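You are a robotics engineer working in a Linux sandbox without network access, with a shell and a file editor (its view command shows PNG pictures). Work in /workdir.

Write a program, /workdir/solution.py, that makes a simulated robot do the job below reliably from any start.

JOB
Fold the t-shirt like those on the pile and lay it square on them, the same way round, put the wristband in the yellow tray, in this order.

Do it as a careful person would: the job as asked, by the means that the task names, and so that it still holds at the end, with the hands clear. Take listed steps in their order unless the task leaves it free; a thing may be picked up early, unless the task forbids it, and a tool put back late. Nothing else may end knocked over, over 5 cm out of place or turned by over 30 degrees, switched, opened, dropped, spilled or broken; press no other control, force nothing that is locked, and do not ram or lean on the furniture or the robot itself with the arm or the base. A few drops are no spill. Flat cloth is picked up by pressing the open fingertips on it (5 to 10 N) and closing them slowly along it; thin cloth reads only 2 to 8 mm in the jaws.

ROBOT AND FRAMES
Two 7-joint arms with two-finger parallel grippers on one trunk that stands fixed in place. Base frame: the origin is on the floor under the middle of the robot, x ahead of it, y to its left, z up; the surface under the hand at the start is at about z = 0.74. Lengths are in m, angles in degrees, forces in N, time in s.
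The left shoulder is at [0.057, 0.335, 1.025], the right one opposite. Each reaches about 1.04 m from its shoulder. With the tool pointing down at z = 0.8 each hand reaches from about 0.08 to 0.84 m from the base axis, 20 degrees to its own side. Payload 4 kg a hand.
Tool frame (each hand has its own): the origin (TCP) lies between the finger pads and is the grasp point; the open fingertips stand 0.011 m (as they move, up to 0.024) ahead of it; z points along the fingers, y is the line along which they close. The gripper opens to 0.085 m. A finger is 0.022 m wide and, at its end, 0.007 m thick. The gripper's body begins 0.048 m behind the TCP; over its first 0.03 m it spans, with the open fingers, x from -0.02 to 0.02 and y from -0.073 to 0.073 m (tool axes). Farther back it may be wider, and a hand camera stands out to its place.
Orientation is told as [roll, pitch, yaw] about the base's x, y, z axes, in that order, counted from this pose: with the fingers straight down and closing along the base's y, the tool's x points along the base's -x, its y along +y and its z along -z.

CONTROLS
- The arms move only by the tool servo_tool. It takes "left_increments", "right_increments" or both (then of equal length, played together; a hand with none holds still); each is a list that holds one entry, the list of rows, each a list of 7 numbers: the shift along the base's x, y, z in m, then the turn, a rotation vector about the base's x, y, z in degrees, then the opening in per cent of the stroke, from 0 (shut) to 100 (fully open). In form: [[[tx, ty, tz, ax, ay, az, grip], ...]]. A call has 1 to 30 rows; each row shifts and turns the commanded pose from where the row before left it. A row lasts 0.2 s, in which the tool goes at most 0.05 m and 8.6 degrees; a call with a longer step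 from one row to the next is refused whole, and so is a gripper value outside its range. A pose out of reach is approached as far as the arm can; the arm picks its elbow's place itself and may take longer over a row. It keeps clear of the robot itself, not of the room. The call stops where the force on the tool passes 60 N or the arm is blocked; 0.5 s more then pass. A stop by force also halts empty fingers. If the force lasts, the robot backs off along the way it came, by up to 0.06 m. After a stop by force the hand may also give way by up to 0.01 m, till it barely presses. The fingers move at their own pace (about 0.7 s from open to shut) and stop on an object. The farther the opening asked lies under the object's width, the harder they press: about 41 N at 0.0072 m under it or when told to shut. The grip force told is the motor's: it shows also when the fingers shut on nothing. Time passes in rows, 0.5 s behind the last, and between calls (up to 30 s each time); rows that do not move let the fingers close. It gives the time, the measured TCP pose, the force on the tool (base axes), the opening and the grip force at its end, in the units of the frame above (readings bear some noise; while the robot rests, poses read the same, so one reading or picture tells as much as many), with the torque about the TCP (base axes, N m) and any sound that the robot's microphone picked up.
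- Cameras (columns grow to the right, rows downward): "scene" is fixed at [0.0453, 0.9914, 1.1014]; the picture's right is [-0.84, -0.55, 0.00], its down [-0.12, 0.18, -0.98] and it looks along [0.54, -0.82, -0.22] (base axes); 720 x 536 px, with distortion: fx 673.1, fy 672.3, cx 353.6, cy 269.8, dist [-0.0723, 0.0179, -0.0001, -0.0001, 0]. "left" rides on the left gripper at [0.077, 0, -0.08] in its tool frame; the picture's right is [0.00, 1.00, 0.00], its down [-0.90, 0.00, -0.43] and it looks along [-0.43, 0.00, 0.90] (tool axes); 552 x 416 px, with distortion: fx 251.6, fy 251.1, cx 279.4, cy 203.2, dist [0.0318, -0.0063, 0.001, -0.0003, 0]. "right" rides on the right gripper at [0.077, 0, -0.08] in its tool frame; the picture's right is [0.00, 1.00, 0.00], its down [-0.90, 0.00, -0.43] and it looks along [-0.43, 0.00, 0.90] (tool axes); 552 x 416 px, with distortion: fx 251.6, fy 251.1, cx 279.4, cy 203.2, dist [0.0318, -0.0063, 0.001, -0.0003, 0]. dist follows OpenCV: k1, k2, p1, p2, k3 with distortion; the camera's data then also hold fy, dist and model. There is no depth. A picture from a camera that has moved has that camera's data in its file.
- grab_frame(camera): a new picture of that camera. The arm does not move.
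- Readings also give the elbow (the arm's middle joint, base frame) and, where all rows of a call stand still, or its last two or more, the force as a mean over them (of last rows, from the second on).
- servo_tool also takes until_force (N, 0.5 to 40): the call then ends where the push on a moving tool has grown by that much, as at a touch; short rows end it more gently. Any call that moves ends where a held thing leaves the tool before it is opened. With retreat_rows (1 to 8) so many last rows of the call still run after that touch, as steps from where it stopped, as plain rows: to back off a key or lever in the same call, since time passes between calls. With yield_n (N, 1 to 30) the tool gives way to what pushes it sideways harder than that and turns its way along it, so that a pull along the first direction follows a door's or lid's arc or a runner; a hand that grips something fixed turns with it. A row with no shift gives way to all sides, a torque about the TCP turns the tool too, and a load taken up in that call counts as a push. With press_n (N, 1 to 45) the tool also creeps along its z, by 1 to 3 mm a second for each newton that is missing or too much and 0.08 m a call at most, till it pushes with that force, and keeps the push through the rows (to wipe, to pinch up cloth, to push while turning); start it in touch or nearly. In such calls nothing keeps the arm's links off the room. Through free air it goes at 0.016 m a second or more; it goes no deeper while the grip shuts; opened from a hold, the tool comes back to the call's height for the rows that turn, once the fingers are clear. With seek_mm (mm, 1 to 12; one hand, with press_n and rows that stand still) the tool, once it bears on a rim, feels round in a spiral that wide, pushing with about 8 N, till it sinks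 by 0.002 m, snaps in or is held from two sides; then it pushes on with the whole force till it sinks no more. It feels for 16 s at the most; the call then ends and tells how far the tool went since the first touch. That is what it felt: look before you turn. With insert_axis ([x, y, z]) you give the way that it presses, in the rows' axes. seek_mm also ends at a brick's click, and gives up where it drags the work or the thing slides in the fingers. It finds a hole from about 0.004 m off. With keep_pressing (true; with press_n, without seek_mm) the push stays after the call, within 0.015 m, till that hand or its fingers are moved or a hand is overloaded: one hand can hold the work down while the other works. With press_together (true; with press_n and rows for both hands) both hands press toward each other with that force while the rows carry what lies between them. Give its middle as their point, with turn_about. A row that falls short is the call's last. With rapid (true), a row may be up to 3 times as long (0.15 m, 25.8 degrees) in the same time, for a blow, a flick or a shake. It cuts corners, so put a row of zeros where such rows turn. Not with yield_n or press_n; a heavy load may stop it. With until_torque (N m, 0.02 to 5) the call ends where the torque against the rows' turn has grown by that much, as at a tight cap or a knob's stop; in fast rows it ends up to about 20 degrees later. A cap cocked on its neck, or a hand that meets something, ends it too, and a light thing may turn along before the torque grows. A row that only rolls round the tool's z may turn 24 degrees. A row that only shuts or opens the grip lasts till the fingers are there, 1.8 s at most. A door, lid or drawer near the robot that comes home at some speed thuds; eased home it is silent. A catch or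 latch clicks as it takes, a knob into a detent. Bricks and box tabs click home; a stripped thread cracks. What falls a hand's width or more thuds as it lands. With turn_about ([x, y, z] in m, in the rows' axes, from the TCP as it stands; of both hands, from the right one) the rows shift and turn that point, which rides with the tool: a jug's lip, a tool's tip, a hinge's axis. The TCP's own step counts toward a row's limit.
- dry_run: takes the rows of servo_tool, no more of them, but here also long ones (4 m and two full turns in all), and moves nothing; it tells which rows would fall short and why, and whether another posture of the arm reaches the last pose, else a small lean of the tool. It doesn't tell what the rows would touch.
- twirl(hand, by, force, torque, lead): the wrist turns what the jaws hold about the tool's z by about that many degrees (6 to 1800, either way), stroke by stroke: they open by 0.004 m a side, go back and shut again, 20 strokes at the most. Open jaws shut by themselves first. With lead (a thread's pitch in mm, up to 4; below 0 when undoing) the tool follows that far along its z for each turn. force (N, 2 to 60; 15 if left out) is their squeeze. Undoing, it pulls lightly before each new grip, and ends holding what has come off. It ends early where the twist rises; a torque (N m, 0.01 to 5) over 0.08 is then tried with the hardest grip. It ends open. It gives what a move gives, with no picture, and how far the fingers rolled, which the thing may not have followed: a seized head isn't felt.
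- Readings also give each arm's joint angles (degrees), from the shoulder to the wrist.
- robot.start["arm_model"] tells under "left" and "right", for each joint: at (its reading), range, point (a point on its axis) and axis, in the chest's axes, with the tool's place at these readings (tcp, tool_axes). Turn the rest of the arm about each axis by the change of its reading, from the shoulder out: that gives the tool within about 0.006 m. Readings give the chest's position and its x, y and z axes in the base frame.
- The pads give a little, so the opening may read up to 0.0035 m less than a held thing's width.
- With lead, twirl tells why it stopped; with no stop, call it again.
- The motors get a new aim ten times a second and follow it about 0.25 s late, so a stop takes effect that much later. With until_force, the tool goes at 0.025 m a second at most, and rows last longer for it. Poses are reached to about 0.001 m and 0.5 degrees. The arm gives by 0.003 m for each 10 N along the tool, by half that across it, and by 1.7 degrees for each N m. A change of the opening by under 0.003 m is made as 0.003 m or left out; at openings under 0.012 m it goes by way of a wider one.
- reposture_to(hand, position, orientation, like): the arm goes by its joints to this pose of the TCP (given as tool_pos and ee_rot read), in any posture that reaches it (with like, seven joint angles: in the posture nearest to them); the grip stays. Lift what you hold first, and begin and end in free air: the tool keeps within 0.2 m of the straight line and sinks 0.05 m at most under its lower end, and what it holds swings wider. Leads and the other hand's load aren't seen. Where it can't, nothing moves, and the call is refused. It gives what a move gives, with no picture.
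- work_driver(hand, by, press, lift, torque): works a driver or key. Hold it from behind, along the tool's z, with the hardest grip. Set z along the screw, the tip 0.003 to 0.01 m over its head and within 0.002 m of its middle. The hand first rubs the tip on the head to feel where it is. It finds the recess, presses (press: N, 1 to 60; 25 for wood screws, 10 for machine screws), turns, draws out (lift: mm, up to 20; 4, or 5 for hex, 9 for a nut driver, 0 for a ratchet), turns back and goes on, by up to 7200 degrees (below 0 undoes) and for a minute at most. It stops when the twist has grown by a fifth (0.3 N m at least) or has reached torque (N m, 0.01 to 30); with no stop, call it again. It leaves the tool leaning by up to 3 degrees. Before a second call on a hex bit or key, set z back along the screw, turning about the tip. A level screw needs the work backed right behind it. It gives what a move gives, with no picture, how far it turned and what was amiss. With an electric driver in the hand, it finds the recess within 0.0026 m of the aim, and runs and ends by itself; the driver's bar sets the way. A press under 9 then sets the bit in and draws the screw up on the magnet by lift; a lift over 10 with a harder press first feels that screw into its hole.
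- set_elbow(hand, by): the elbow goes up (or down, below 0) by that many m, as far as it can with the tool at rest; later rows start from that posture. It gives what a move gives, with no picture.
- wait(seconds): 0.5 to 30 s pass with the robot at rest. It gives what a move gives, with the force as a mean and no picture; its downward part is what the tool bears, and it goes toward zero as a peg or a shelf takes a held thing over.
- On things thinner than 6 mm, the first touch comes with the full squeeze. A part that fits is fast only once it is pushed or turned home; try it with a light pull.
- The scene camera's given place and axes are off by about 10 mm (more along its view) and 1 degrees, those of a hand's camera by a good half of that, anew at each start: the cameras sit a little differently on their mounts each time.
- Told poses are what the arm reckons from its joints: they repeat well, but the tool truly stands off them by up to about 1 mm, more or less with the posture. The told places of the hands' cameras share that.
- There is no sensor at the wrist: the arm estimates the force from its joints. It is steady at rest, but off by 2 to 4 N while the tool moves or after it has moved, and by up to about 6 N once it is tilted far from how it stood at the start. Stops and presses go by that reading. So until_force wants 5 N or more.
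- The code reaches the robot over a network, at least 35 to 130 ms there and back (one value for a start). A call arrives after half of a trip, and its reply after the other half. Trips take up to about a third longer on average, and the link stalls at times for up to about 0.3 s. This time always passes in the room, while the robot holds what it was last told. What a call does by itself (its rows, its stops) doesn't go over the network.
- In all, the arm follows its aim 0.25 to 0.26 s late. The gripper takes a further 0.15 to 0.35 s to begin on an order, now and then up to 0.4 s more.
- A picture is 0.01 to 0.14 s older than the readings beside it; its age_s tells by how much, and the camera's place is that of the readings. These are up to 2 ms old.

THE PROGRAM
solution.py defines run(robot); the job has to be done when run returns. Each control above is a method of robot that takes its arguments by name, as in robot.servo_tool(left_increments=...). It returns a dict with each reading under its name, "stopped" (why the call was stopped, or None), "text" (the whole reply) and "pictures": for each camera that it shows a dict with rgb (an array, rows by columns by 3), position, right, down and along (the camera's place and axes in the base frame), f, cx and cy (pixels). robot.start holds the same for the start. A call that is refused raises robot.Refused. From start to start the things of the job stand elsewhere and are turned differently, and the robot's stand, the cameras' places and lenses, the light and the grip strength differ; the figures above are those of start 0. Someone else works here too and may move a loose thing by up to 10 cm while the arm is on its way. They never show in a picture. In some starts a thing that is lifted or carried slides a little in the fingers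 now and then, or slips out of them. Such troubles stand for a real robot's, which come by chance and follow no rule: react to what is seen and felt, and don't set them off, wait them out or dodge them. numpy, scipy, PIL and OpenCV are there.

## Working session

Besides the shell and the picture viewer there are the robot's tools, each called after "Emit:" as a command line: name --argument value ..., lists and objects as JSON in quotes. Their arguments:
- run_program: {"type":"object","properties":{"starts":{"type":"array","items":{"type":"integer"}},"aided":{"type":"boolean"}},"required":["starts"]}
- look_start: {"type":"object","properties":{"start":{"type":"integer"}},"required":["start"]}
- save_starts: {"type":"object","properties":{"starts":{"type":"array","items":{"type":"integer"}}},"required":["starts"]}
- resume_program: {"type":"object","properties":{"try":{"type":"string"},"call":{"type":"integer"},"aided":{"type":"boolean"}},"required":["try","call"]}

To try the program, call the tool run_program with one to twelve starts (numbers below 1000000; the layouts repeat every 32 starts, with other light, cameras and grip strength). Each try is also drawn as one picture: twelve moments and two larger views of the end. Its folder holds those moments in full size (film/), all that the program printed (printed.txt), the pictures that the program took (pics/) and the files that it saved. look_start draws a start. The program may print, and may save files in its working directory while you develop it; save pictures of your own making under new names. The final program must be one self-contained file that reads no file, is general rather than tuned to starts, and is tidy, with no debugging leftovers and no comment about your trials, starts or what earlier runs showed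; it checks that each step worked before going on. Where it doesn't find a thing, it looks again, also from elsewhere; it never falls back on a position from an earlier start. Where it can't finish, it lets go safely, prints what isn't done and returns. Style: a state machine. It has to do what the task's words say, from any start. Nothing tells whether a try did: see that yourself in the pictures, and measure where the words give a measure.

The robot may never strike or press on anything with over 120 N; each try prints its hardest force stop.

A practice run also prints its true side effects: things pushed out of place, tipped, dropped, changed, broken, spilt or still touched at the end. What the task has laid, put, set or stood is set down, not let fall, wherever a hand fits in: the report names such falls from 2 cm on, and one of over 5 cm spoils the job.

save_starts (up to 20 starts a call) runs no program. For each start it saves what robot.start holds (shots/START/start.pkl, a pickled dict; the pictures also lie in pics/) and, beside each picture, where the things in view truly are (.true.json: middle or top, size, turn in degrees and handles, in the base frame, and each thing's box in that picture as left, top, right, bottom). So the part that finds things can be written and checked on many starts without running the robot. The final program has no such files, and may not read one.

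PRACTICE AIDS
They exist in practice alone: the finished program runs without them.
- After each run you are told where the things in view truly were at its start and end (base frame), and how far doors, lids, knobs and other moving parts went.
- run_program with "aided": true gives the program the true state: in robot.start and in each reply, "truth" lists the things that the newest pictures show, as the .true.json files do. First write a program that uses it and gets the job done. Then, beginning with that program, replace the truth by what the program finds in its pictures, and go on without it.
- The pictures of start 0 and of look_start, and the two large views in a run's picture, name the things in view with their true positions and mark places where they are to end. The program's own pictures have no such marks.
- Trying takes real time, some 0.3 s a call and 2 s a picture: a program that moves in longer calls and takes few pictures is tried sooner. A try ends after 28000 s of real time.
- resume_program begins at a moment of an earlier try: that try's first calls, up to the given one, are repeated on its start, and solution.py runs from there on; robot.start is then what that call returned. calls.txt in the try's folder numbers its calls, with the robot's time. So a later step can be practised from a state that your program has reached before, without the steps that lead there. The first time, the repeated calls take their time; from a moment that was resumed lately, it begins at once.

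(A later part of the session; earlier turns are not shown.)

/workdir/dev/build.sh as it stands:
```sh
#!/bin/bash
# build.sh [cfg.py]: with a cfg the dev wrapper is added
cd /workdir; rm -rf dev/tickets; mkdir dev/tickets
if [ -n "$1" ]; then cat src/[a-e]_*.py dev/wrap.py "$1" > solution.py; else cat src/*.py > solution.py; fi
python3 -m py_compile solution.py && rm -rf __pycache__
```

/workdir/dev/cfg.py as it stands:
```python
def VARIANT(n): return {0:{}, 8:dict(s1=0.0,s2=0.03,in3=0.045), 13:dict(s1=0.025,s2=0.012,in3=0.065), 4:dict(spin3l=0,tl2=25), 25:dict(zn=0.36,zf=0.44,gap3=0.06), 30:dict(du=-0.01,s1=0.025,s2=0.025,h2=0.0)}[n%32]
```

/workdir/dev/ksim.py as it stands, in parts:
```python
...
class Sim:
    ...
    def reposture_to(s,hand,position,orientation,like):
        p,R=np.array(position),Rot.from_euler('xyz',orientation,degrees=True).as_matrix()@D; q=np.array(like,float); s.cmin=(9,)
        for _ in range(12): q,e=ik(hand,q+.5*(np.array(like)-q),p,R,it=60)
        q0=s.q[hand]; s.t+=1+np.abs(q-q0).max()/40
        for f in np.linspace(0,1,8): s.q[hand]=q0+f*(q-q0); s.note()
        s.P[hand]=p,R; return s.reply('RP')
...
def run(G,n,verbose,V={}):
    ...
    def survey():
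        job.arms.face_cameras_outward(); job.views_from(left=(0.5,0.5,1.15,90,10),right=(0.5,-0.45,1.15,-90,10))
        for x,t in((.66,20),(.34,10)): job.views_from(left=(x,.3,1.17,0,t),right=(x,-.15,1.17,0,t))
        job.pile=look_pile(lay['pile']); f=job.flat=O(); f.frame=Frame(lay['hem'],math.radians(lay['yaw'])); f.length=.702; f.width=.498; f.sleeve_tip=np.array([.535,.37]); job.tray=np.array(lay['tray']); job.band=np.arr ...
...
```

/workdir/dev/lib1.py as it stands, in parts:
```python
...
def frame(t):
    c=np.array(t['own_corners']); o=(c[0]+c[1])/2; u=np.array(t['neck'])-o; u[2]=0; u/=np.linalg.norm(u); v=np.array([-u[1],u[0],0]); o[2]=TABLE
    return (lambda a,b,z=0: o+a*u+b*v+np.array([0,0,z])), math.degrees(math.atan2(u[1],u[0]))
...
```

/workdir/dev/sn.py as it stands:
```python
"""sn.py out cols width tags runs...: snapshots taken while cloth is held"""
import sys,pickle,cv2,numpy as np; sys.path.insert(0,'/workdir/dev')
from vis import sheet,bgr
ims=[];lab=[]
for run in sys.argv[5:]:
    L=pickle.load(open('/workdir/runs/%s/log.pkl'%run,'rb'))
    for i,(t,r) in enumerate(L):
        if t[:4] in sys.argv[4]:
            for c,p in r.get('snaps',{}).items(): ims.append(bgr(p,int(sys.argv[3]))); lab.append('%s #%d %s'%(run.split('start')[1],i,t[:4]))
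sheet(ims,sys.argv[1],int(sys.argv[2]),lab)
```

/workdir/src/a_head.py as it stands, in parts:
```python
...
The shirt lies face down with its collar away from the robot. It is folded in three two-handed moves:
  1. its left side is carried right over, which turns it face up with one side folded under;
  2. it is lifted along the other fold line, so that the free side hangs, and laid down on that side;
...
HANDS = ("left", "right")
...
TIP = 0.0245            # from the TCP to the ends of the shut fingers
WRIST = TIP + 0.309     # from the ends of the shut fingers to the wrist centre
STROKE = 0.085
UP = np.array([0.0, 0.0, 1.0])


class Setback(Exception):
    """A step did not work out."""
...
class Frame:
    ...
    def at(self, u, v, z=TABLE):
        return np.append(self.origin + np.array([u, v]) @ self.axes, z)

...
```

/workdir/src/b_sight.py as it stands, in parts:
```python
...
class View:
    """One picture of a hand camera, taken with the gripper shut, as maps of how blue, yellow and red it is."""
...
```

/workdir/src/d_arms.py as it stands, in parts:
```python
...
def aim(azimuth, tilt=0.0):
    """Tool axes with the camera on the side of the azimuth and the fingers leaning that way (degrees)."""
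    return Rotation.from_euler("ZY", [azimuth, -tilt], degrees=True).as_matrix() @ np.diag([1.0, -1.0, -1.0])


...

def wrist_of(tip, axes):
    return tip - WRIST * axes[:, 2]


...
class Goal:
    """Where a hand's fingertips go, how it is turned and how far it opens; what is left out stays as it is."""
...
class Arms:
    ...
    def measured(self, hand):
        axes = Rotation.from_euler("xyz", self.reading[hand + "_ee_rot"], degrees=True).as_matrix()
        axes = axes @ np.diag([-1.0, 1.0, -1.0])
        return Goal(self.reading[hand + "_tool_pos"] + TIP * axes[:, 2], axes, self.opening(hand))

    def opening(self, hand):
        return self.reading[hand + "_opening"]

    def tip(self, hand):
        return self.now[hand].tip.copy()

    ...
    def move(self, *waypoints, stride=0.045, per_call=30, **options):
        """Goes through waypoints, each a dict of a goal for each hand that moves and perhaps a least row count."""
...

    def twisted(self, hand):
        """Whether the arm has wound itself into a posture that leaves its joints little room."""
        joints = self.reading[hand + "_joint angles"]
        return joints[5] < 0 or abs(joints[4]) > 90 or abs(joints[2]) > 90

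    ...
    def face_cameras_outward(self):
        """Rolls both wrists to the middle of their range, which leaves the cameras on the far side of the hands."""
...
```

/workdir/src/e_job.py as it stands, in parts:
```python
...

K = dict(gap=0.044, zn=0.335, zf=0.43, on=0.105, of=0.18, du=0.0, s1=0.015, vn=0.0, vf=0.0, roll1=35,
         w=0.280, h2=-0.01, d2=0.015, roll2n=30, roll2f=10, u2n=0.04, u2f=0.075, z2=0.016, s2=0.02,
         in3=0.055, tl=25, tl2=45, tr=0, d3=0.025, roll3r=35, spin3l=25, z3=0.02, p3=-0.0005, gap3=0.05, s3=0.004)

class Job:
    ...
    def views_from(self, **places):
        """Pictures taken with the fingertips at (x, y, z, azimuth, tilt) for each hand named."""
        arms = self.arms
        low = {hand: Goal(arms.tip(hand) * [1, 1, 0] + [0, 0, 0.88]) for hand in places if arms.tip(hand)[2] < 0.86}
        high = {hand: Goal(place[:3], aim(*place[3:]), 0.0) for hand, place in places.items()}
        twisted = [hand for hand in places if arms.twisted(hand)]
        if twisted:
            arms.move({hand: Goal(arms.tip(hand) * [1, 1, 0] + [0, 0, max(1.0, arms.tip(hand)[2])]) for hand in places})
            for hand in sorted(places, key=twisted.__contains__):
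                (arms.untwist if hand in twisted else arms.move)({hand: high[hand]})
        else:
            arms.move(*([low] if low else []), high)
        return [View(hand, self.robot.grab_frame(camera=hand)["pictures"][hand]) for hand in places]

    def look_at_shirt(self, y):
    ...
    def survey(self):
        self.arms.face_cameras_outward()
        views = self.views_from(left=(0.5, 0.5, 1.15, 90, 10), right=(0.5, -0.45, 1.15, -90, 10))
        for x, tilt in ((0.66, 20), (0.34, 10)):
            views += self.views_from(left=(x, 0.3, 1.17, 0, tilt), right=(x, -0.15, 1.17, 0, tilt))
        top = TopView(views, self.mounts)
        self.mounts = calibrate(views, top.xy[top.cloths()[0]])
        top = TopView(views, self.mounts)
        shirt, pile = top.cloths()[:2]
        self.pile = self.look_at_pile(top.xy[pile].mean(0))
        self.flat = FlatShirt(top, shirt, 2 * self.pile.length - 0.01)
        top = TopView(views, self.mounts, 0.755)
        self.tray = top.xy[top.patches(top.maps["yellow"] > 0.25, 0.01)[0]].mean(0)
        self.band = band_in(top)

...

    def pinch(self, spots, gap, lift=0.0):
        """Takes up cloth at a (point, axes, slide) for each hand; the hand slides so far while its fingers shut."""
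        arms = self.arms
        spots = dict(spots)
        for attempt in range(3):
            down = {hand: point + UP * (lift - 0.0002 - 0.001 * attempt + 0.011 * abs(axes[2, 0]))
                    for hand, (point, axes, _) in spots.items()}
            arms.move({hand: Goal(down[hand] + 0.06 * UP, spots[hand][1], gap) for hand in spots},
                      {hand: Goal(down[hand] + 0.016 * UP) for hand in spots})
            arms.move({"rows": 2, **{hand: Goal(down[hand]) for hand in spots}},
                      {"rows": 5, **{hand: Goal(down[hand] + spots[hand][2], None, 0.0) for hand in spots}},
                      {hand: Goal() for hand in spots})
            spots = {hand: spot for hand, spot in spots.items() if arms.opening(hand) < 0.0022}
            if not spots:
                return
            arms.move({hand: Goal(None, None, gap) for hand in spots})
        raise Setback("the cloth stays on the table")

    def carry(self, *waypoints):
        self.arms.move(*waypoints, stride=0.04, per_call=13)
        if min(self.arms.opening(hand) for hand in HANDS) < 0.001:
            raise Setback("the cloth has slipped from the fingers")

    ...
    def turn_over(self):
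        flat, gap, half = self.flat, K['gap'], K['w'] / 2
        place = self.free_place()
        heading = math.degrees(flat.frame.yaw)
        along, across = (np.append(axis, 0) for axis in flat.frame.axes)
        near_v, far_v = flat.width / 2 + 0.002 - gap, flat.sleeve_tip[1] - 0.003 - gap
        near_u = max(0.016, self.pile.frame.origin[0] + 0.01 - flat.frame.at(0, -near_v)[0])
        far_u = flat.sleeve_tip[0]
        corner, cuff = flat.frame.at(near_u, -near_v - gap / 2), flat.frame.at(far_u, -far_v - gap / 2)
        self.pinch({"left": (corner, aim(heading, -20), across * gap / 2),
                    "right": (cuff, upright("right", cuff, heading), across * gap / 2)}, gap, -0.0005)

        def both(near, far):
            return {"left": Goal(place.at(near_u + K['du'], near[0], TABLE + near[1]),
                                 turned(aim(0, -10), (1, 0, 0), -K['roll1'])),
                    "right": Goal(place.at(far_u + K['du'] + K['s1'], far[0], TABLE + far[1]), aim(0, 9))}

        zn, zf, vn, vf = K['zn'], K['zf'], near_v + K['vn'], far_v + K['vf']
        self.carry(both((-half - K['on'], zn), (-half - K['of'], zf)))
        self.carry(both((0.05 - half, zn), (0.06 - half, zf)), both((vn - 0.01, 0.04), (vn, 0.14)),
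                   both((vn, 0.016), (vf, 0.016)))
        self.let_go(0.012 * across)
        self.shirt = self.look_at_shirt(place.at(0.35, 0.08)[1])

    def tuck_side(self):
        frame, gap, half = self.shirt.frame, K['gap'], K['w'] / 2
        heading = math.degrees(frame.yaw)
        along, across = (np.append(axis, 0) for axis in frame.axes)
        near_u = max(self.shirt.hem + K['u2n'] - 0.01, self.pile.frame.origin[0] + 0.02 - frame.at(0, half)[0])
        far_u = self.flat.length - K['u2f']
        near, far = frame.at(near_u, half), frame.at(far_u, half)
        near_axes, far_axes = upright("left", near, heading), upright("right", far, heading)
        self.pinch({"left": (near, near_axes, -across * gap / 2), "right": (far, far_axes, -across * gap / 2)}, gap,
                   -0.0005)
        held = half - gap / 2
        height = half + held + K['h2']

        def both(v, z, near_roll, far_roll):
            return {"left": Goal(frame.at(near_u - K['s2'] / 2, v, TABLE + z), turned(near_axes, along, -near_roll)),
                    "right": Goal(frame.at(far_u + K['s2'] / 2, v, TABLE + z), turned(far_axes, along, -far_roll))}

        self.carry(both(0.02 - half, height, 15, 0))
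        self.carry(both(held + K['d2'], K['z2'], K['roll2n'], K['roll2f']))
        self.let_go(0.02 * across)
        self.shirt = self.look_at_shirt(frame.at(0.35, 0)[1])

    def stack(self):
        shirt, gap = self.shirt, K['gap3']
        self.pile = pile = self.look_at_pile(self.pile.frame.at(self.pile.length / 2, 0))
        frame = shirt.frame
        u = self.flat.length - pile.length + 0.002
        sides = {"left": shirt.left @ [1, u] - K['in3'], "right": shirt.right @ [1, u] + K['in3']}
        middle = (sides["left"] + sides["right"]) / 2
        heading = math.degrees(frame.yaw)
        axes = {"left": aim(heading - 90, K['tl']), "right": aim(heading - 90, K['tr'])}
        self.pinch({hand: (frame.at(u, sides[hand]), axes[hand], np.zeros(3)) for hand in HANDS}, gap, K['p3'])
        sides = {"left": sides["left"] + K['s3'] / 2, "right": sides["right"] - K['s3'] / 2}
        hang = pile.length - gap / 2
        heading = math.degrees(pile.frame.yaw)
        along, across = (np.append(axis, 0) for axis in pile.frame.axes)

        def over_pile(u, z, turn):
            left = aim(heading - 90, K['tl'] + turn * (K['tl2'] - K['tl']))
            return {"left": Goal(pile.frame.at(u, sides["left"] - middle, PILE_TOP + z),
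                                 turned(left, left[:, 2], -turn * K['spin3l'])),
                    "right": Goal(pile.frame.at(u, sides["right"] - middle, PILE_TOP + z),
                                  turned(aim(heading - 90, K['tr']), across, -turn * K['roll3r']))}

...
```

```bash
cd /workdir && python3 - <<'E'
import re
p='src/d_arms.py'; s=open(p).read()
i=s.index('    def twisted(self, hand):')
s=s[:i]+'''    def rise(self, height):
        low = {hand: Goal(self.tip(hand) * [1, 1, 0] + height * UP) for hand in HANDS if self.tip(hand)[2] < height - 0.02}
        if low:
            self.move(low)

    def regroup(self, **postures):
        """Takes the hands to their resting places and the arms into known postures, which leave room for a move."""
        self.rise(0.9)
        goals = {hand: Goal(REST[hand], aim(0), 0.0) for hand in postures}
        if all(abs(self.reading[hand + "_joint angles"][6]) < 110 and self.reading[hand + "_joint angles"][5] > 0
               for hand in postures):
            self.move(goals)
        for hand, posture in postures.items():
            if np.abs(np.subtract(self.reading[hand + "_joint angles"], posture)).max() > 15:
                self.reading.update(self.robot.reposture_to(hand=hand, position=(REST[hand] + TIP * UP).tolist(),
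                                                            orientation=[0, 0, 180], like=list(posture)))
                self.now[hand] = self.measured(hand)
        self.move(goals)


'''
s=s.replace('''def wrist_of(''','''def shortfall(opening):
    """By how much the fingertips stand back, at this opening, from where they are when shut."""
    return 0.0571 - math.sqrt(0.0571 ** 2 - (opening / 2 - 0.0046) ** 2)


def wrist_of(''')
open(p,'w').write(s)
p='src/a_head.py'; s=open(p).read()
s=s.replace('''STROKE = 0.085
''','''STROKE = 0.085
REST = {"left": np.array([0.5, 0.25, 1.1]), "right": np.array([0.5, -0.25, 1.1])}
POST = {0: (10, 18, 0, 70, 0, 92, -10), 20: (-3, 20, -20, 69, 7, 92, -16), 40: (-14, 23, -40, 69, 14, 93, -23), 60: (-23, 28, -60, 68, 24, 96, -31), 80: (-28, 37, -80, 68, 37, 102, -41), -40:(35,23,40,69,-14,93,3)}
''')
s=s.replace("1. its left side is carried","1. its right side is carried")
open(p,'w').write(s)
p='src/e_job.py'; s=open(p).read()
a=s.index('        arms = self.arms\n        low ='); b=s.index('        return [View(hand')
s=s[:a]+'''        self.arms.rise(0.88)
        self.arms.move({hand: Goal(place[:3], aim(*place[3:]), 0.0) for hand, place in places.items()})
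'''+s[b:]
s=s.replace("self.arms.face_cameras_outward()","self.arms.regroup(left=POST[20], right=POST[20])")
s=s.replace('''        flat, gap, half = self.flat, K['gap'], K['w'] / 2
''','''        flat, gap, half = self.flat, K['gap'], K['w'] / 2
        self.arms.regroup(left=POST[K['P1l']], right=POST[K['P1r']])
''')
s=s.replace('''        self.shirt = self.look_at_shirt(place''','''        self.arms.regroup(left=POST[K['P2l']], right=POST[K['P2r']])
        self.shirt = self.look_at_shirt(place''')
s=s.replace('''        self.shirt = self.look_at_shirt(frame''','''        self.arms.regroup(left=POST[K['P3l']], right=POST[K['P3r']])
        self.shirt = self.look_at_shirt(frame''')
a=s.index('    def pinch('); b=s.index('    def carry(')
s=s[:a]+'''    def pinch(self, spots, gap, lift=0.0, least=0.0022, comp=0.0, rows=5, press=None):
        """Takes up cloth at a (point, axes, slide) for each hand; the hand slides so far while its fingers shut."""
        arms = self.arms
        spots = dict(spots)
        for attempt in range(K['tries']):
            down = {hand: point + UP * (lift - 0.0002 - 0.001 * attempt + 0.011 * abs(axes[2, 0]))
                    for hand, (point, axes, _) in spots.items()}

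            def closing(part, before):
                return {hand: Goal(down[hand] + part * slide + comp * shortfall(gap * (1 - before)) * axes[:, 2],
                                   None, gap * (1 - part)) for hand, (_, axes, slide) in spots.items()}

            arms.move({hand: Goal(down[hand] + 0.06 * UP, spots[hand][1], gap) for hand in spots},
                      {hand: Goal(down[hand] + 0.016 * UP) for hand in spots})
            parts = np.linspace(0, 1, rows + 1)
            if press:
                arms.move({"rows": 2, **{hand: Goal(goal.tip + 0.003 * UP) for hand, goal in closing(0, 0).items()}})
                arms.move({"rows": 3, **{hand: Goal() for hand in spots}},
                          {"rows": rows, **{hand: Goal(None, None, 0.0) for hand in spots}},
                          {hand: Goal() for hand in spots}, press_n=press)
                for hand in spots:
                    arms.now[hand] = Goal(arms.measured(hand).tip, arms.axes(hand), 0.0)
            else:
                arms.move({"rows": 2, **closing(0, 0)}, *(closing(*pair) for pair in zip(parts[1:], parts)),
                          closing(1, 1))
            spots = {hand: spot for hand, spot in spots.items() if arms.opening(hand) < least}
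            if not spots:
                return
            arms.move({hand: Goal(arms.tip(hand) + 0.01 * UP, None, gap) for hand in spots})
        raise Setback("the cloth stays on the table")

'''+s[b:]
s=s.replace('''aim(heading - 90, K['tl']), "right": aim(heading - 90, K['tr'])}
        self.pinch({hand: (frame.at(u, sides[hand]), axes[hand], np.zeros(3)) for hand in HANDS}, gap, K['p3'])''','''aim(heading - 90, K['tl']), "right": aim(heading - 90, K['tr'])}
        self.pinch({hand: (frame.at(u, sides[hand]), axes[hand], np.zeros(3)) for hand in HANDS}, gap, K['p3'],
                   0.006, K['comp'], K['rows3'], K['press'])''')
s=s.replace("s1=0.015","s1=0.0").replace("s2=0.02,","s2=0.028,").replace("in3=0.055, tl=25,","tries=3, P1l=20, P1r=80, P2l=20, P2r=80, P3l=20, P3r=20, comp=1.0, rows3=7, press=None,\n         in3=0.05, tl=0,")
open(p,'w').write(s)
E
sed -i 's/job.arms.face_cameras_outward();/job.arms.regroup(left=g["POST"][20],right=g["POST"][20]);/' dev/ksim.py
dev/build.sh dev/cfg.py; python3 dev/ksim.py 0 4 6 8 12 13 25 30; python3 dev/ksim.py -turn,tuck,stac 13
```

```text
 0 t103 surv 0.31 w-c lim 18r6 j6 72 | turn 0.07 f-u lim 8l4 j6 16 | tuck 0.11 c-w lim 8l4 j6 5 | stac 0.03 c-w lim 6r6 j6 0
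 4 t101 surv 0.20 c-w lim 18r6 j6 77 | turn 0.10 w-u lim 13l4 j6 16 | tuck 0.11 c-w lim 8l4 j6 4 | stac 0.03 c-w lim 5r6 j6 -15
 6 t106 surv 0.31 c-w lim 18r6 j6 71 | turn 0.06 w-u lim 13l4 j6 10 | tuck 0.09 w-u lim 8l4 j6 -11 | stac 0.03 c-w lim 8r6 j6 12
 8 t104 surv 0.36 c-w lim 18r6 j6 72 | turn 0.05 f-u lim 8l4 j6 25 | tuck 0.12 c-w lim 8l4 j6 11 | stac 0.03 c-w lim 3l6 j6 -11
12 t 99 surv 0.21 w-w lim 18r6 j6 71 | turn 0.07 f-u lim 8l4 j6 17 | tuck 0.11 c-w lim 8l4 j6 5 | stac 0.03 c-w lim 5r6 j6 -20
13 t103 surv 0.24 c-w lim 18r6 j6 73 | turn 0.05 w-u lim 11l4 j6 9 | tuck 0.10 w-u lim 8l4 j6 -10 | stac 0.03 c-w lim 8r6 j6 0
25 t102 surv 0.22 w-f lim 18r6 j6 71 | turn 0.05 f-u lim 8l4 j6 24 | tuck 0.12 c-w lim 8l4 j6 11 | stac 0.03 c-w lim 3l6 j6 -23
30 t107 surv 0.27 c-w lim 18r6 j6 74 | turn 0.06 w-u lim 8l4 j6 18 | tuck 0.11 c-w lim 8l4 j6 5 | stac 0.03 c-w lim 6r6 j6 10
turn  7 [0.5  0.25 1.12] [ -6  20 -25  69   9  92 -18] sw12 | [ 0.5  -0.25  1.12] [ 10  18   0  70   0  92 -10] sw0 | 0.41 fore fore
turn RP [0.5  0.25 1.12] [ -6  20 -25  69   9  92 -18] sw12 | [ 0.5  -0.25  1.12] [-28  37 -80  68  37 102 -41] sw51 | 0.375 wrist fore
turn  1 [0.5  0.25 1.12] [ -6  20 -25  69   9  92 -18] sw12 | [ 0.5  -0.25  1.12] [-28  37 -80  68  37 102 -41] sw51 | 0.41 fore fore
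turn 13 [ 0.32 -0.15  0.78] [ 40  60 -28  69   8  67 -59] sw24 | [ 0.82 -0.29  0.78] [ -9  78 -61  35  65  73 -25] sw60 | 0.142 fore upper
turn  8 [ 0.32 -0.13  0.77] [ 38  60 -27  74   9  63 -57] sw24 | [ 0.82 -0.26  0.77] [ -7  80 -60  34  65  72 -27] sw60 | 0.149 fore upper
turn 12 [ 0.3  -0.34  1.09] [ 44  42 -37  53   1  62 -64] sw28 | [ 0.8  -0.42  1.19] [-21  50 -70  29  61  82  -8] sw62 | 0.053 wrist upper
turn 11 [ 0.3  -0.05  0.96] [ -5  28 -55 113 -17  33 -27] sw25 | [ 0.81 -0.06  1.06] [ 10  59 -63  30  66  77 -37] sw58 | 0.062 wrist upper
turn 11 [0.3  0.12 0.78] [-25  54 -46 134  -4   9  -1] sw36 | [0.8  0.21 0.77] [ 27  85 -53  31  79  37 -64] sw54 | 0.198 cam fore
turn  4 [0.3  0.13 0.84] [-33  44 -53 132  -7  21  -2] sw35 | [0.8  0.23 0.83] [ 28  81 -54  31  79  38 -64] sw54 | 0.188 cam fore
turn  2 [0.3  0.13 0.92] [-43  32 -64 127 -13  38  -4] sw31 | [0.8  0.23 0.92] [ 27  75 -57  31  76  43 -61] sw55 | 0.181 cam fore
turn 14 [0.5  0.25 1.12] [-19  25 -50  68  19  94 -26] sw25 | [ 0.5  -0.25  1.12] [-28  37 -80  68  37 102 -41] sw51 | 0.179 cam wrist
turn RP [0.5  0.25 1.12] [ -3  20 -20  69   7  92 -16] sw9 | [ 0.5  -0.25  1.12] [-28  37 -80  68  37 102 -41] sw51 | 0.406 fore fore
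turn  1 [0.5  0.25 1.12] [ -3  20 -20  69   7  92 -16] sw9 | [ 0.5  -0.25  1.12] [-28  37 -80  68  37 102 -41] sw51 | 0.41 fore fore
turn  4 [0.41 0.12 1.19] [ 15   9 -27  71  11  93 -39] sw7 | [ 0.41 -0.16  1.19] [-30  21 -89  74  30  98 -52] sw35 | 0.19 fore fore
turn  6 [0.67 0.12 1.19] [ 17  38 -21  30  24  94 -26] sw18 | [ 0.67 -0.16  1.19] [  1  43 -68  35  57 101 -33] sw56 | 0.19 fore fore
tuck 13 [0.32 0.04 0.78] [ 35  38 -20 116  25  30 -72] sw13 | [0.87 0.04 0.78] [ 21  82 -45  36  91  48 -70] sw45 | 0.111 cam wrist
tuck  8 [0.32 0.01 0.76] [ 38  41 -19 114  25  30 -75] sw13 | [0.87 0.01 0.76] [ 18  81 -43  41  93  45 -74] sw44 | 0.159 fore upper
tuck  9 [ 0.3  -0.22  1.01] [ 46  35 -31  71  13  64 -74] sw20 | [ 0.89 -0.22  1.01] [-10  59 -57  55  77  49 -46] sw49 | 0.096 wrist upper
tuck  9 [0.3  0.04 0.78] [  4  44 -34 137  19 -10 -47] sw24 | [0.89 0.03 0.77] [ 24  84 -41  31  93  48 -66] sw42 | 0.119 wrist upper
tuck  4 [0.3  0.07 0.84] [-15  37 -53 136  21   7 -48] sw30 | [0.89 0.06 0.83] [ 25  80 -42  31  92  49 -64] sw43 | 0.189 cam fore
tuck  2 [0.3  0.07 0.92] [-32  31 -76 129  13  26 -47] sw34 | [0.89 0.06 0.92] [ 25  74 -45  31  89  52 -58] sw44 | 0.182 cam fore
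tuck 13 [0.5  0.25 1.12] [-26  31 -67  68  28  98 -34] sw39 | [ 0.5  -0.25  1.12] [-28  35 -77  68  35 101 -39] sw48 | 0.19 cam fore
tuck RP [0.5  0.25 1.12] [ -3  20 -20  69   7  92 -16] sw9 | [ 0.5  -0.25  1.12] [-28  35 -77  68  35 101 -39] sw48 | 0.398 fore fore
tuck RP [0.5  0.25 1.12] [ -3  20 -20  69   7  92 -16] sw9 | [ 0.5  -0.25  1.12] [ -3  20 -20  69   7  92 -16] sw9 | 0.39 fore fore
tuck  1 [0.5  0.25 1.12] [ -3  20 -20  69   7  92 -16] sw9 | [ 0.5  -0.25  1.12] [ -3  20 -20  69   7  92 -16] sw9 | 0.41 fore fore
tuck  6 [0.41 0.04 1.19] [ 27  17 -27  61  16  97 -50] sw12 | [ 0.41 -0.24  1.19] [ -5   1 -21  80   3  90 -16] sw0 | 0.19 fore fore
tuck  6 [0.66 0.04 1.19] [ 24  39 -22  31  27  90 -33] sw19 | [ 0.67 -0.24  1.19] [  2  31 -19  43  15  88 -14] sw14 | 0.19 fore fore
stac  9 [0.66 0.04 1.19] [ 24  39 -22  31  27  90 -33] sw19 | [ 0.39 -0.48  1.22] [-40   3 -12  72  -4  97  27] sw1 | 0.222 wrist wrist
stac 13 [ 0.61 -0.01  0.78] [ 19  66 -37  54  36  69  40] sw34 | [ 0.61 -0.19  0.78] [  10   51   -7   79    7   50 -109] sw6 | 0.028 cam wrist
stac 10 [ 0.61 -0.01  0.76] [ 19  67 -37  55  37  68  40] sw34 | [ 0.61 -0.19  0.76] [  10   53   -7   79    7   49 -109] sw6 | 0.028 cam wrist
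stac 11 [ 0.61 -0.01  1.16] [ 21  42 -42  30  32  97  48] sw36 | [ 0.61 -0.2   1.16] [  11   38   -8   31    5  109 -105] sw7 | 0.028 cam wrist
stac 10 [ 0.66 -0.37  1.15] [ 41  56 -36  31  43  38  22] sw33 | [ 0.67 -0.56  1.16] [-23  40  -7  29   5  93 -68] sw8 | 0.056 cam wrist
stac 13 [ 0.32 -0.38  0.82] [ 48  58 -27  83  30   2 -23] sw23 | [ 0.32 -0.59  0.82] [-108   44  -49  135  -31    4   15] sw32 | 0.114 cam wrist
stac  4 [ 0.29 -0.38  0.88] [ 51  51 -28  84  28   6 -26] sw22 | [ 0.29 -0.59  0.88] [-117   30  -50  133  -30   23   14] sw24 | 0.145 wrist upper
stac  4 [ 0.39 -0.38  0.98] [ 37  54 -46  67  28  30 -12] sw37 | [ 0.39 -0.59  0.98] [-101   17  -48  119  -30   37   -8] sw14 | 0.153 fing fing
stac 15 [0.5  0.2  1.17] [ -4  15 -32  68  13  90 -26] sw12 | [ 0.39 -0.59  0.98] [-101   17  -48  119  -30   37   -8] sw14 | 0.19 fing wrist
stac 11 [0.5  0.2  1.17] [ -4  15 -32  68  13  90 -26] sw12 | [ 0.39 -0.48  1.22] [-84   8 -65  71   4  96  20] sw12 | 0.568 upper upper
13 t103 surv 0.24 c-w lim 18r6 j6 73 | turn 0.05 w-u lim 11l4 j6 9 | tuck 0.10 w-u lim 8l4 j6 -10 | stac 0.03 c-w lim 8r6 j6 0
```

```bash
cd /workdir && python3 - <<'E'
p='src/e_job.py'; s=open(p).read()
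s=s.replace('''axes = {"left": aim(heading - 90, K['tl']), "right"''','''sense = K['azl']
        axes = {"left": aim(heading - 90 * sense, sense * K['tl']), "right"''')
s=s.replace('''left = aim(heading - 90, K['tl'] + turn * (K['tl2'] - K['tl']))''','''left = aim(heading - 90 * sense, sense * (K['tl1'] + turn * (K['tl2'] - K['tl1'])))''')
s=s.replace("tl=0,","tl=0, tl1=25, azl=1,")
open(p,'w').write(s)
E
dev/build.sh dev/cfg.py; python3 dev/ksim.py azl=-1 0 4 6 8 12 13 25 30 | cut -d'|' -f4; python3 dev/ksim.py -stac azl=-1 30 | head -8;  python3 dev/ksim.py -stac azl=-1,spin3l=0,tl2=30 25 | head -8
```

```text
 stac 0.09 f-f lim 6r6 j6 0
 stac 0.09 f-f lim 5r6 j6 -14
 stac 0.09 f-f lim 3l7 j6 10
 stac 0.06 w-u lim 6r6 j6 -10
 stac 0.09 f-f lim 5r6 j6 -21
 stac 0.09 f-f lim 8r6 j6 0
 stac 0.09 f-f lim 8l6 j6 -24
 stac 0.09 w-u lim 4l7 j6 9
stac 11 [0.61 0.1  1.19] [ 17  31 -25  44  24  91 -33] sw17 | [ 0.34 -0.58  1.22] [-49   5  -1  70  -7  99  46] sw0 | 0.227 fore fore
stac 16 [0.56 0.05 0.78] [  25   52   -7   78    7   51 -124] sw6 | [ 0.56 -0.13  0.78] [  16   48  -10   86   10   46 -120] sw8 | 0.09 fore fore
stac 10 [0.56 0.05 0.76] [  25   53   -7   78    7   49 -124] sw6 | [ 0.56 -0.13  0.76] [  16   50   -9   87   10   44 -120] sw8 | 0.09 fore fore
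stac 11 [0.56 0.05 1.16] [  27   38   -8   31    5  108 -121] sw8 | [ 0.56 -0.13  1.16] [  18   35  -12   36    7  109 -115] sw10 | 0.09 wrist wrist
stac  7 [ 0.58 -0.2   1.16] [  38   43  -12   31    0   74 -137] sw11 | [ 0.59 -0.4   1.16] [-11  35 -10  36   6 109 -85] sw9 | 0.104 wrist wrist
stac  7 [ 0.61 -0.46  1.15] [  49   59  -14   32   -4   17 -143] sw14 | [ 0.62 -0.66  1.16] [-34  40  -9  29   7  95 -60] sw9 | 0.141 fing wrist
stac 13 [ 0.27 -0.47  0.82] [  64   63  -15   65  -16   11 -167] sw14 | [ 0.26 -0.67  0.82] [-115   43  -40  124  -28   19   22] sw26 | 0.124 wrist upper
stac  4 [ 0.24 -0.47  0.88] [  68   56  -10   67  -18   15 -171] sw9 | [ 0.23 -0.68  0.88] [-121   33  -40  122  -27   33   20] sw22 | 0.089 wrist upper
stac  8 [0.57 0.11 1.19] [ 13  23 -28  56  23  87 -36] sw15 | [ 0.29 -0.37  1.22] [-21 -16  -5  87  -4  99  15] sw-5 | 0.216 fore fore
stac 13 [0.51 0.06 0.78] [  26   47   -9   89    9   45 -128] sw7 | [ 0.51 -0.12  0.78] [  13   46  -19   95   20   43 -131] sw14 | 0.09 fore fore
stac 10 [0.51 0.06 0.76] [  26   49   -8   89    9   43 -128] sw7 | [ 0.51 -0.12  0.76] [  14   48  -18   95   21   41 -132] sw14 | 0.09 fore fore
stac 11 [0.51 0.06 1.16] [  27   33  -10   40    6  108 -124] sw8 | [ 0.51 -0.12  1.16] [  13   29  -25   48   12  105 -122] sw16 | 0.09 wrist wrist
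stac  9 [ 0.57 -0.26  1.16] [  37   45  -16   31   -5   68 -138] sw15 | [ 0.58 -0.45  1.16] [-21  35 -21  37  13 109 -81] sw17 | 0.099 wrist wrist
stac  9 [ 0.37 -0.26  0.95] [  45   37  -18   83   -6   32 -145] sw11 | [ 0.37 -0.46  0.95] [-53   1 -21 129 -18  36 -43] sw0 | 0.144 fing wrist
stac  8 [ 0.22 -0.26  0.82] [  61   43  -13  101   -6    9 -153] sw9 | [ 0.22 -0.47  0.82] [-99  39 -14 136 -35  41  39] sw9 | 0.138 wrist upper
stac  4 [ 0.19 -0.26  0.88] [  67   35  -10  101   -8   16 -157] sw6 | [ 0.19 -0.47  0.88] [-103   27  -11  134  -28   56   35] sw5 | 0.095 wrist upper
```

```bash
cd /workdir && cat > dev/cfg.py <<'E'
STEPS=('stack',); S8=('012_start8','tuck_side'); S30=('012_start30','tuck_side')
QUEUE=[dict(state=S8,gap3=0.065),dict(state=S8,gap3=0.05,p3=-0.0015),dict(state=S8,gap3=0.065,press=10)]
E
dev/build.sh dev/cfg.py
```

```text
(no output)
```

Emit:
resume_program --try "012_start8" --call 45

```text
start 8: the program ran to its end; ended at 101 s after 17 calls; force stops 0; side effects: none; picture: runs/013_start8/film.png
truly, at the start (base frame, m): blue antistatic t-shirt middle [0.55, 0.02, 0.742], its own corners (two of the hem, then the upper outer ends) [[0.183, -0.229, 0.742], [0.183, 0.269, 0.741], [0.733, 0.382, 0.742], [0.732, -0.342, 0.741]], the middle of its top edge [0.863, 0.02, 0.742], 100% lying open; wristband middle [0.589, 0.403, 0.75], turned 77.0 degrees; yellow tray top [0.645, -0.46, 0.744], turned -90.0 degrees; folded blue t-shirt middle [0.373, -0.467, 0.769], turned -89.0 degrees; yellow tray middle [0.645, -0.46, 0.752], turned -90.0 degrees; folded blue t-shirt middle [0.391, -0.474, 0.749], turned -92.0 degrees
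truly, at the end (base frame, m): blue antistatic t-shirt middle [0.369, -0.463, 0.792], its own corners (two of the hem, then the upper outer ends) [[0.512, -0.42, 0.791], [0.545, -0.526, 0.781], [0.448, -0.461, 0.792], [0.458, -0.434, 0.806]], the middle of its top edge [0.526, -0.448, 0.781], 28% lying open; wristband middle [0.589, 0.403, 0.75], turned 77.0 degrees; yellow tray top [0.645, -0.46, 0.744], turned -90.0 degrees
stack u [-0.008  0.006] v [-0.015  0.036] emblem [-0.004  0.009]
```

Emit:
resume_program --try "012_start8" --call 45

```text
start 8: the program ran to its end; ended at 115 s after 21 calls; force stops 0; side effects: none; picture: runs/014_start8/film.png
truly, at the start (base frame, m): blue antistatic t-shirt middle [0.55, 0.02, 0.742], its own corners (two of the hem, then the upper outer ends) [[0.183, -0.229, 0.742], [0.183, 0.269, 0.741], [0.733, 0.382, 0.742], [0.732, -0.342, 0.741]], the middle of its top edge [0.863, 0.02, 0.742], 100% lying open; wristband middle [0.589, 0.403, 0.75], turned 77.0 degrees; yellow tray top [0.645, -0.46, 0.744], turned -90.0 degrees; folded blue t-shirt middle [0.373, -0.467, 0.769], turned -89.0 degrees; yellow tray middle [0.645, -0.46, 0.752], turned -90.0 degrees; folded blue t-shirt middle [0.391, -0.474, 0.749], turned -92.0 degrees
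truly, at the end (base frame, m): blue antistatic t-shirt middle [0.373, -0.477, 0.789], its own corners (two of the hem, then the upper outer ends) [[0.517, -0.399, 0.787], [0.503, -0.614, 0.777], [0.516, -0.636, 0.76], [0.466, -0.463, 0.798]], the middle of its top edge [0.527, -0.434, 0.786], 31% lying open; wristband middle [0.589, 0.403, 0.75], turned 77.0 degrees; yellow tray top [0.645, -0.46, 0.744], turned -90.0 degrees
stack u [-0.018  0.008] v [-0.048  0.036] emblem [-0.01   0.011]
```

Emit:
resume_program --try "012_start8" --call 45

```text
start 8: the program ran to its end; ended at 105 s after 18 calls; force stops 0; side effects: none; picture: runs/015_start8/film.png
truly, at the start (base frame, m): blue antistatic t-shirt middle [0.55, 0.02, 0.742], its own corners (two of the hem, then the upper outer ends) [[0.183, -0.229, 0.742], [0.183, 0.269, 0.741], [0.733, 0.382, 0.742], [0.732, -0.342, 0.741]], the middle of its top edge [0.863, 0.02, 0.742], 100% lying open; wristband middle [0.589, 0.403, 0.75], turned 77.0 degrees; yellow tray top [0.645, -0.46, 0.744], turned -90.0 degrees; folded blue t-shirt middle [0.373, -0.467, 0.769], turned -89.0 degrees; yellow tray middle [0.645, -0.46, 0.752], turned -90.0 degrees; folded blue t-shirt middle [0.391, -0.474, 0.749], turned -92.0 degrees
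truly, at the end (base frame, m): blue antistatic t-shirt middle [0.369, -0.461, 0.791], its own corners (two of the hem, then the upper outer ends) [[0.519, -0.409, 0.785], [0.547, -0.518, 0.785], [0.45, -0.457, 0.784], [0.465, -0.441, 0.795]], the middle of its top edge [0.53, -0.449, 0.785], 28% lying open; wristband middle [0.589, 0.403, 0.75], turned 77.0 degrees; yellow tray top [0.645, -0.46, 0.744], turned -90.0 degrees
stack u [-0.007  0.01 ] v [-0.018  0.038] emblem [-0.006  0.007]
```

```bash
cd /workdir; ls -dt runs/* | head -4; ls -l --time-style=full-iso dev/tickets
```

```text
runs/015_start8
runs/014_start8
runs/013_start8
runs/012_start13
total 12
drwxr-xr-x 2 agent agent 4096 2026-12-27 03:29:06.259531384 +0000 0
drwxr-xr-x 2 agent agent 4096 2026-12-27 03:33:38.423542864 +0000 1
drwxr-xr-x 2 agent agent 4096 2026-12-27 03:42:33.003565412 +0000 2
```

```bash
cd /workdir && for r in 013 014 015; do cut -c1-125 runs/${r}_start8/trace.txt | sed -n '1p;4,/n=1[01] .*/p' | head -28; done; python3 dev/tv.py view/a.png stack 013_start8 014_start8 015_start8;  python3 dev/sn.py view/b.png 4 440 stac 013_start8 015_start8; python3 - <<'E'
import cv2,numpy as np
a,b=cv2.imread('view/a.png'),cv2.imread('view/b.png'); w=max(a.shape[1],b.shape[1])
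cv2.imwrite('view/a.png',np.vstack([np.pad(x,((0,0),(0,w-x.shape[1]),(0,0))) for x in(a,b)]))
E
```

```text
{'gap3': 0.065} ('012_start8', 'tuck_side')
#3/3 stack n=14 t=75.6 wall=31  
     l [0.5004, 0.0697, 0.7787] F [-0.3, -1.0, 1.4] o 0.0657 [ 18  48 -20  92  22  45  41]
     r [0.5047, -0.1014, 0.7799] F [-0.8, -0.2, 0.9] o 0.0647 [ 48  48  34  96 -34  48 -87]
#4/5 stack n=10 t=79.6 wall=76  
{'gap3': 0.05, 'p3': -0.0015} ('012_start8', 'tuck_side')
#3/3 stack n=14 t=75.7 wall=68  
     l [0.5002, 0.0705, 0.7777] F [0.0, -0.6, 0.2] o 0.0502 [ 18  48 -20  92  22  45  41]
     r [0.5048, -0.1032, 0.7783] F [0.1, -0.3, -0.2] o 0.0495 [ 47  48  34  96 -34  47 -87]
#4/5 stack n=10 t=85.1 wall=208  
{'gap3': 0.065, 'press': 10} ('012_start8', 'tuck_side')
#3/3 stack n=14 t=75.6 wall=40  
     l [0.5004, 0.0699, 0.779] F [-0.8, -0.9, 1.3] o 0.0657 [ 18  48 -20  92  21  45  42]
     r [0.5043, -0.1026, 0.78] F [-0.7, -0.1, 0.5] o 0.0653 [ 48  48  34  96 -34  48 -87]
#4/4 stack n=2 t=77.3 wall=56  
     l [0.5014, 0.0693, 0.7631] F [-4.0, 0.3, 9.6] o 0.0597 [ 19  49 -20  92  22  42  41]
     r [0.5046, -0.1028, 0.7621] F [-0.8, -0.4, 6.1] o 0.0657 [ 47  49  33  96 -36  45 -86]
#5/6 stack n=11 t=82.7 wall=131  
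```

View /workdir/view/a.png

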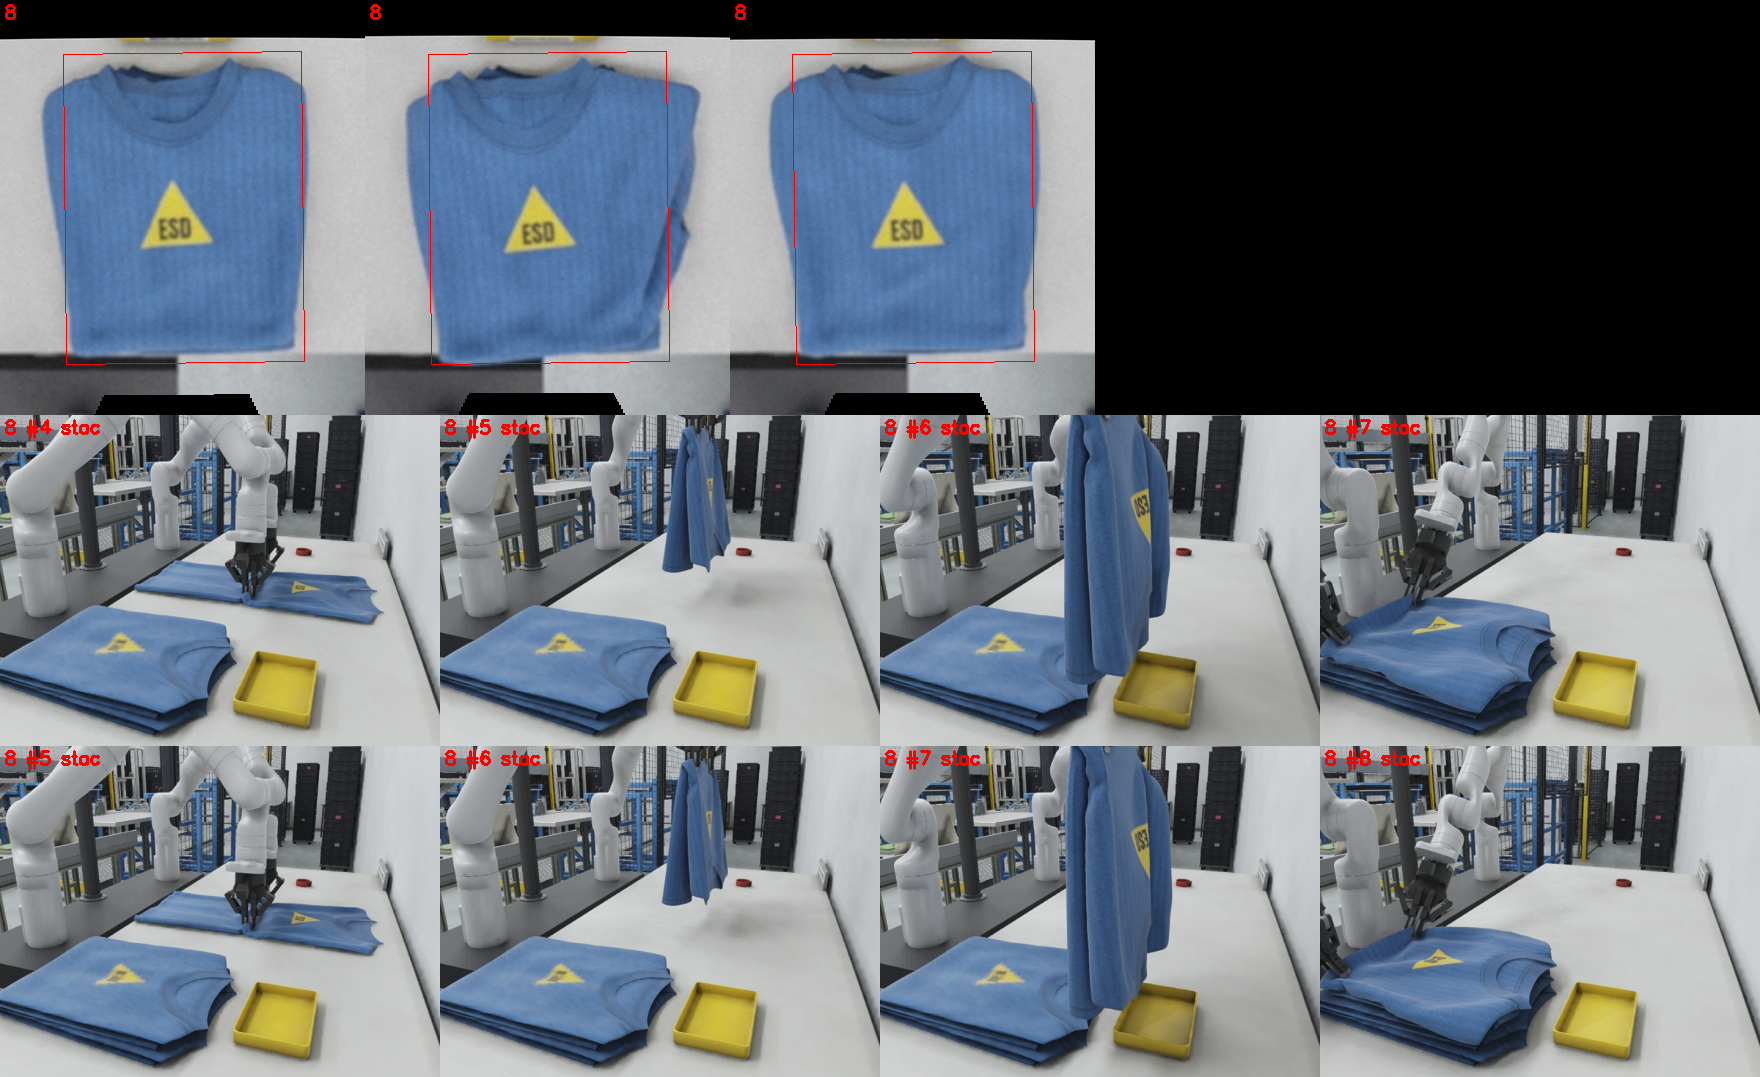

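```bash
cd /workdir && for r in 013 014 015; do echo $r; grep -v '^#\|^=\|^{' runs/${r}_start8/trace.txt | sed -n '4,14p' | awk '{print $1,$4,$8,$10}' | tr '\n' ';'; echo; done; python3 - <<'E'
import cv2,numpy as np,glob
ims=[cv2.imread(sorted(glob.glob('/workdir/runs/%s_start8/film/*'%r))[-1]) for r in('013','015')]
cv2.imwrite('/workdir/view/a.png',np.hstack([cv2.resize(i[250:,:520],None,fx=1.5,fy=1.5) for i in ims]))
E
```

```text
013
l 0.7683] 11.0] 0.0076;r 0.7683] 11.1] 0.0073;l 1.1555] 1.0] 0.0069;r 1.1558] -2.6] 0.0069;l 1.1465] 1.8] 0.0069;r 1.1556] 0.5] 0.0069;l 0.8178] 3.8] 0.0069;r 0.8185] 0.4] 0.0069;l 0.8755] -1.0] 0.03;r 0.8784] -2.4] 0.0297;l 0.975] 0.2] 0.03;
014
l 0.768] 12.4] 0.004;r 0.7681] 12.8] 0.0089;l 0.7726] 1.7] 0.0502;l 0.7766] 1.5] 0.0502;l 0.7679] 14.0] 0.0076;l 1.1617] -1.2] 0.0073;r 1.1623] -0.2] 0.0036;l 1.1517] 1.0] 0.0069;r 1.1621] 0.1] 0.0036;l 0.8174] 1.3] 0.0069;r 0.8185] -0.6] 0.0036;
015
l 0.7631] 9.6] 0.0597;r 0.7621] 6.1] 0.0657;l 0.7686] 9.6] 0.0076;r 0.7683] 10.5] 0.0069;l 1.1514] 2.0] 0.0069;r 1.1517] 0.5] 0.0069;l 1.1425] 0.7] 0.0069;r 1.1514] 0.1] 0.0069;l 0.815] 4.4] 0.0069;r 0.8146] 1.3] 0.0069;l 0.8718] -1.3] 0.03;
```

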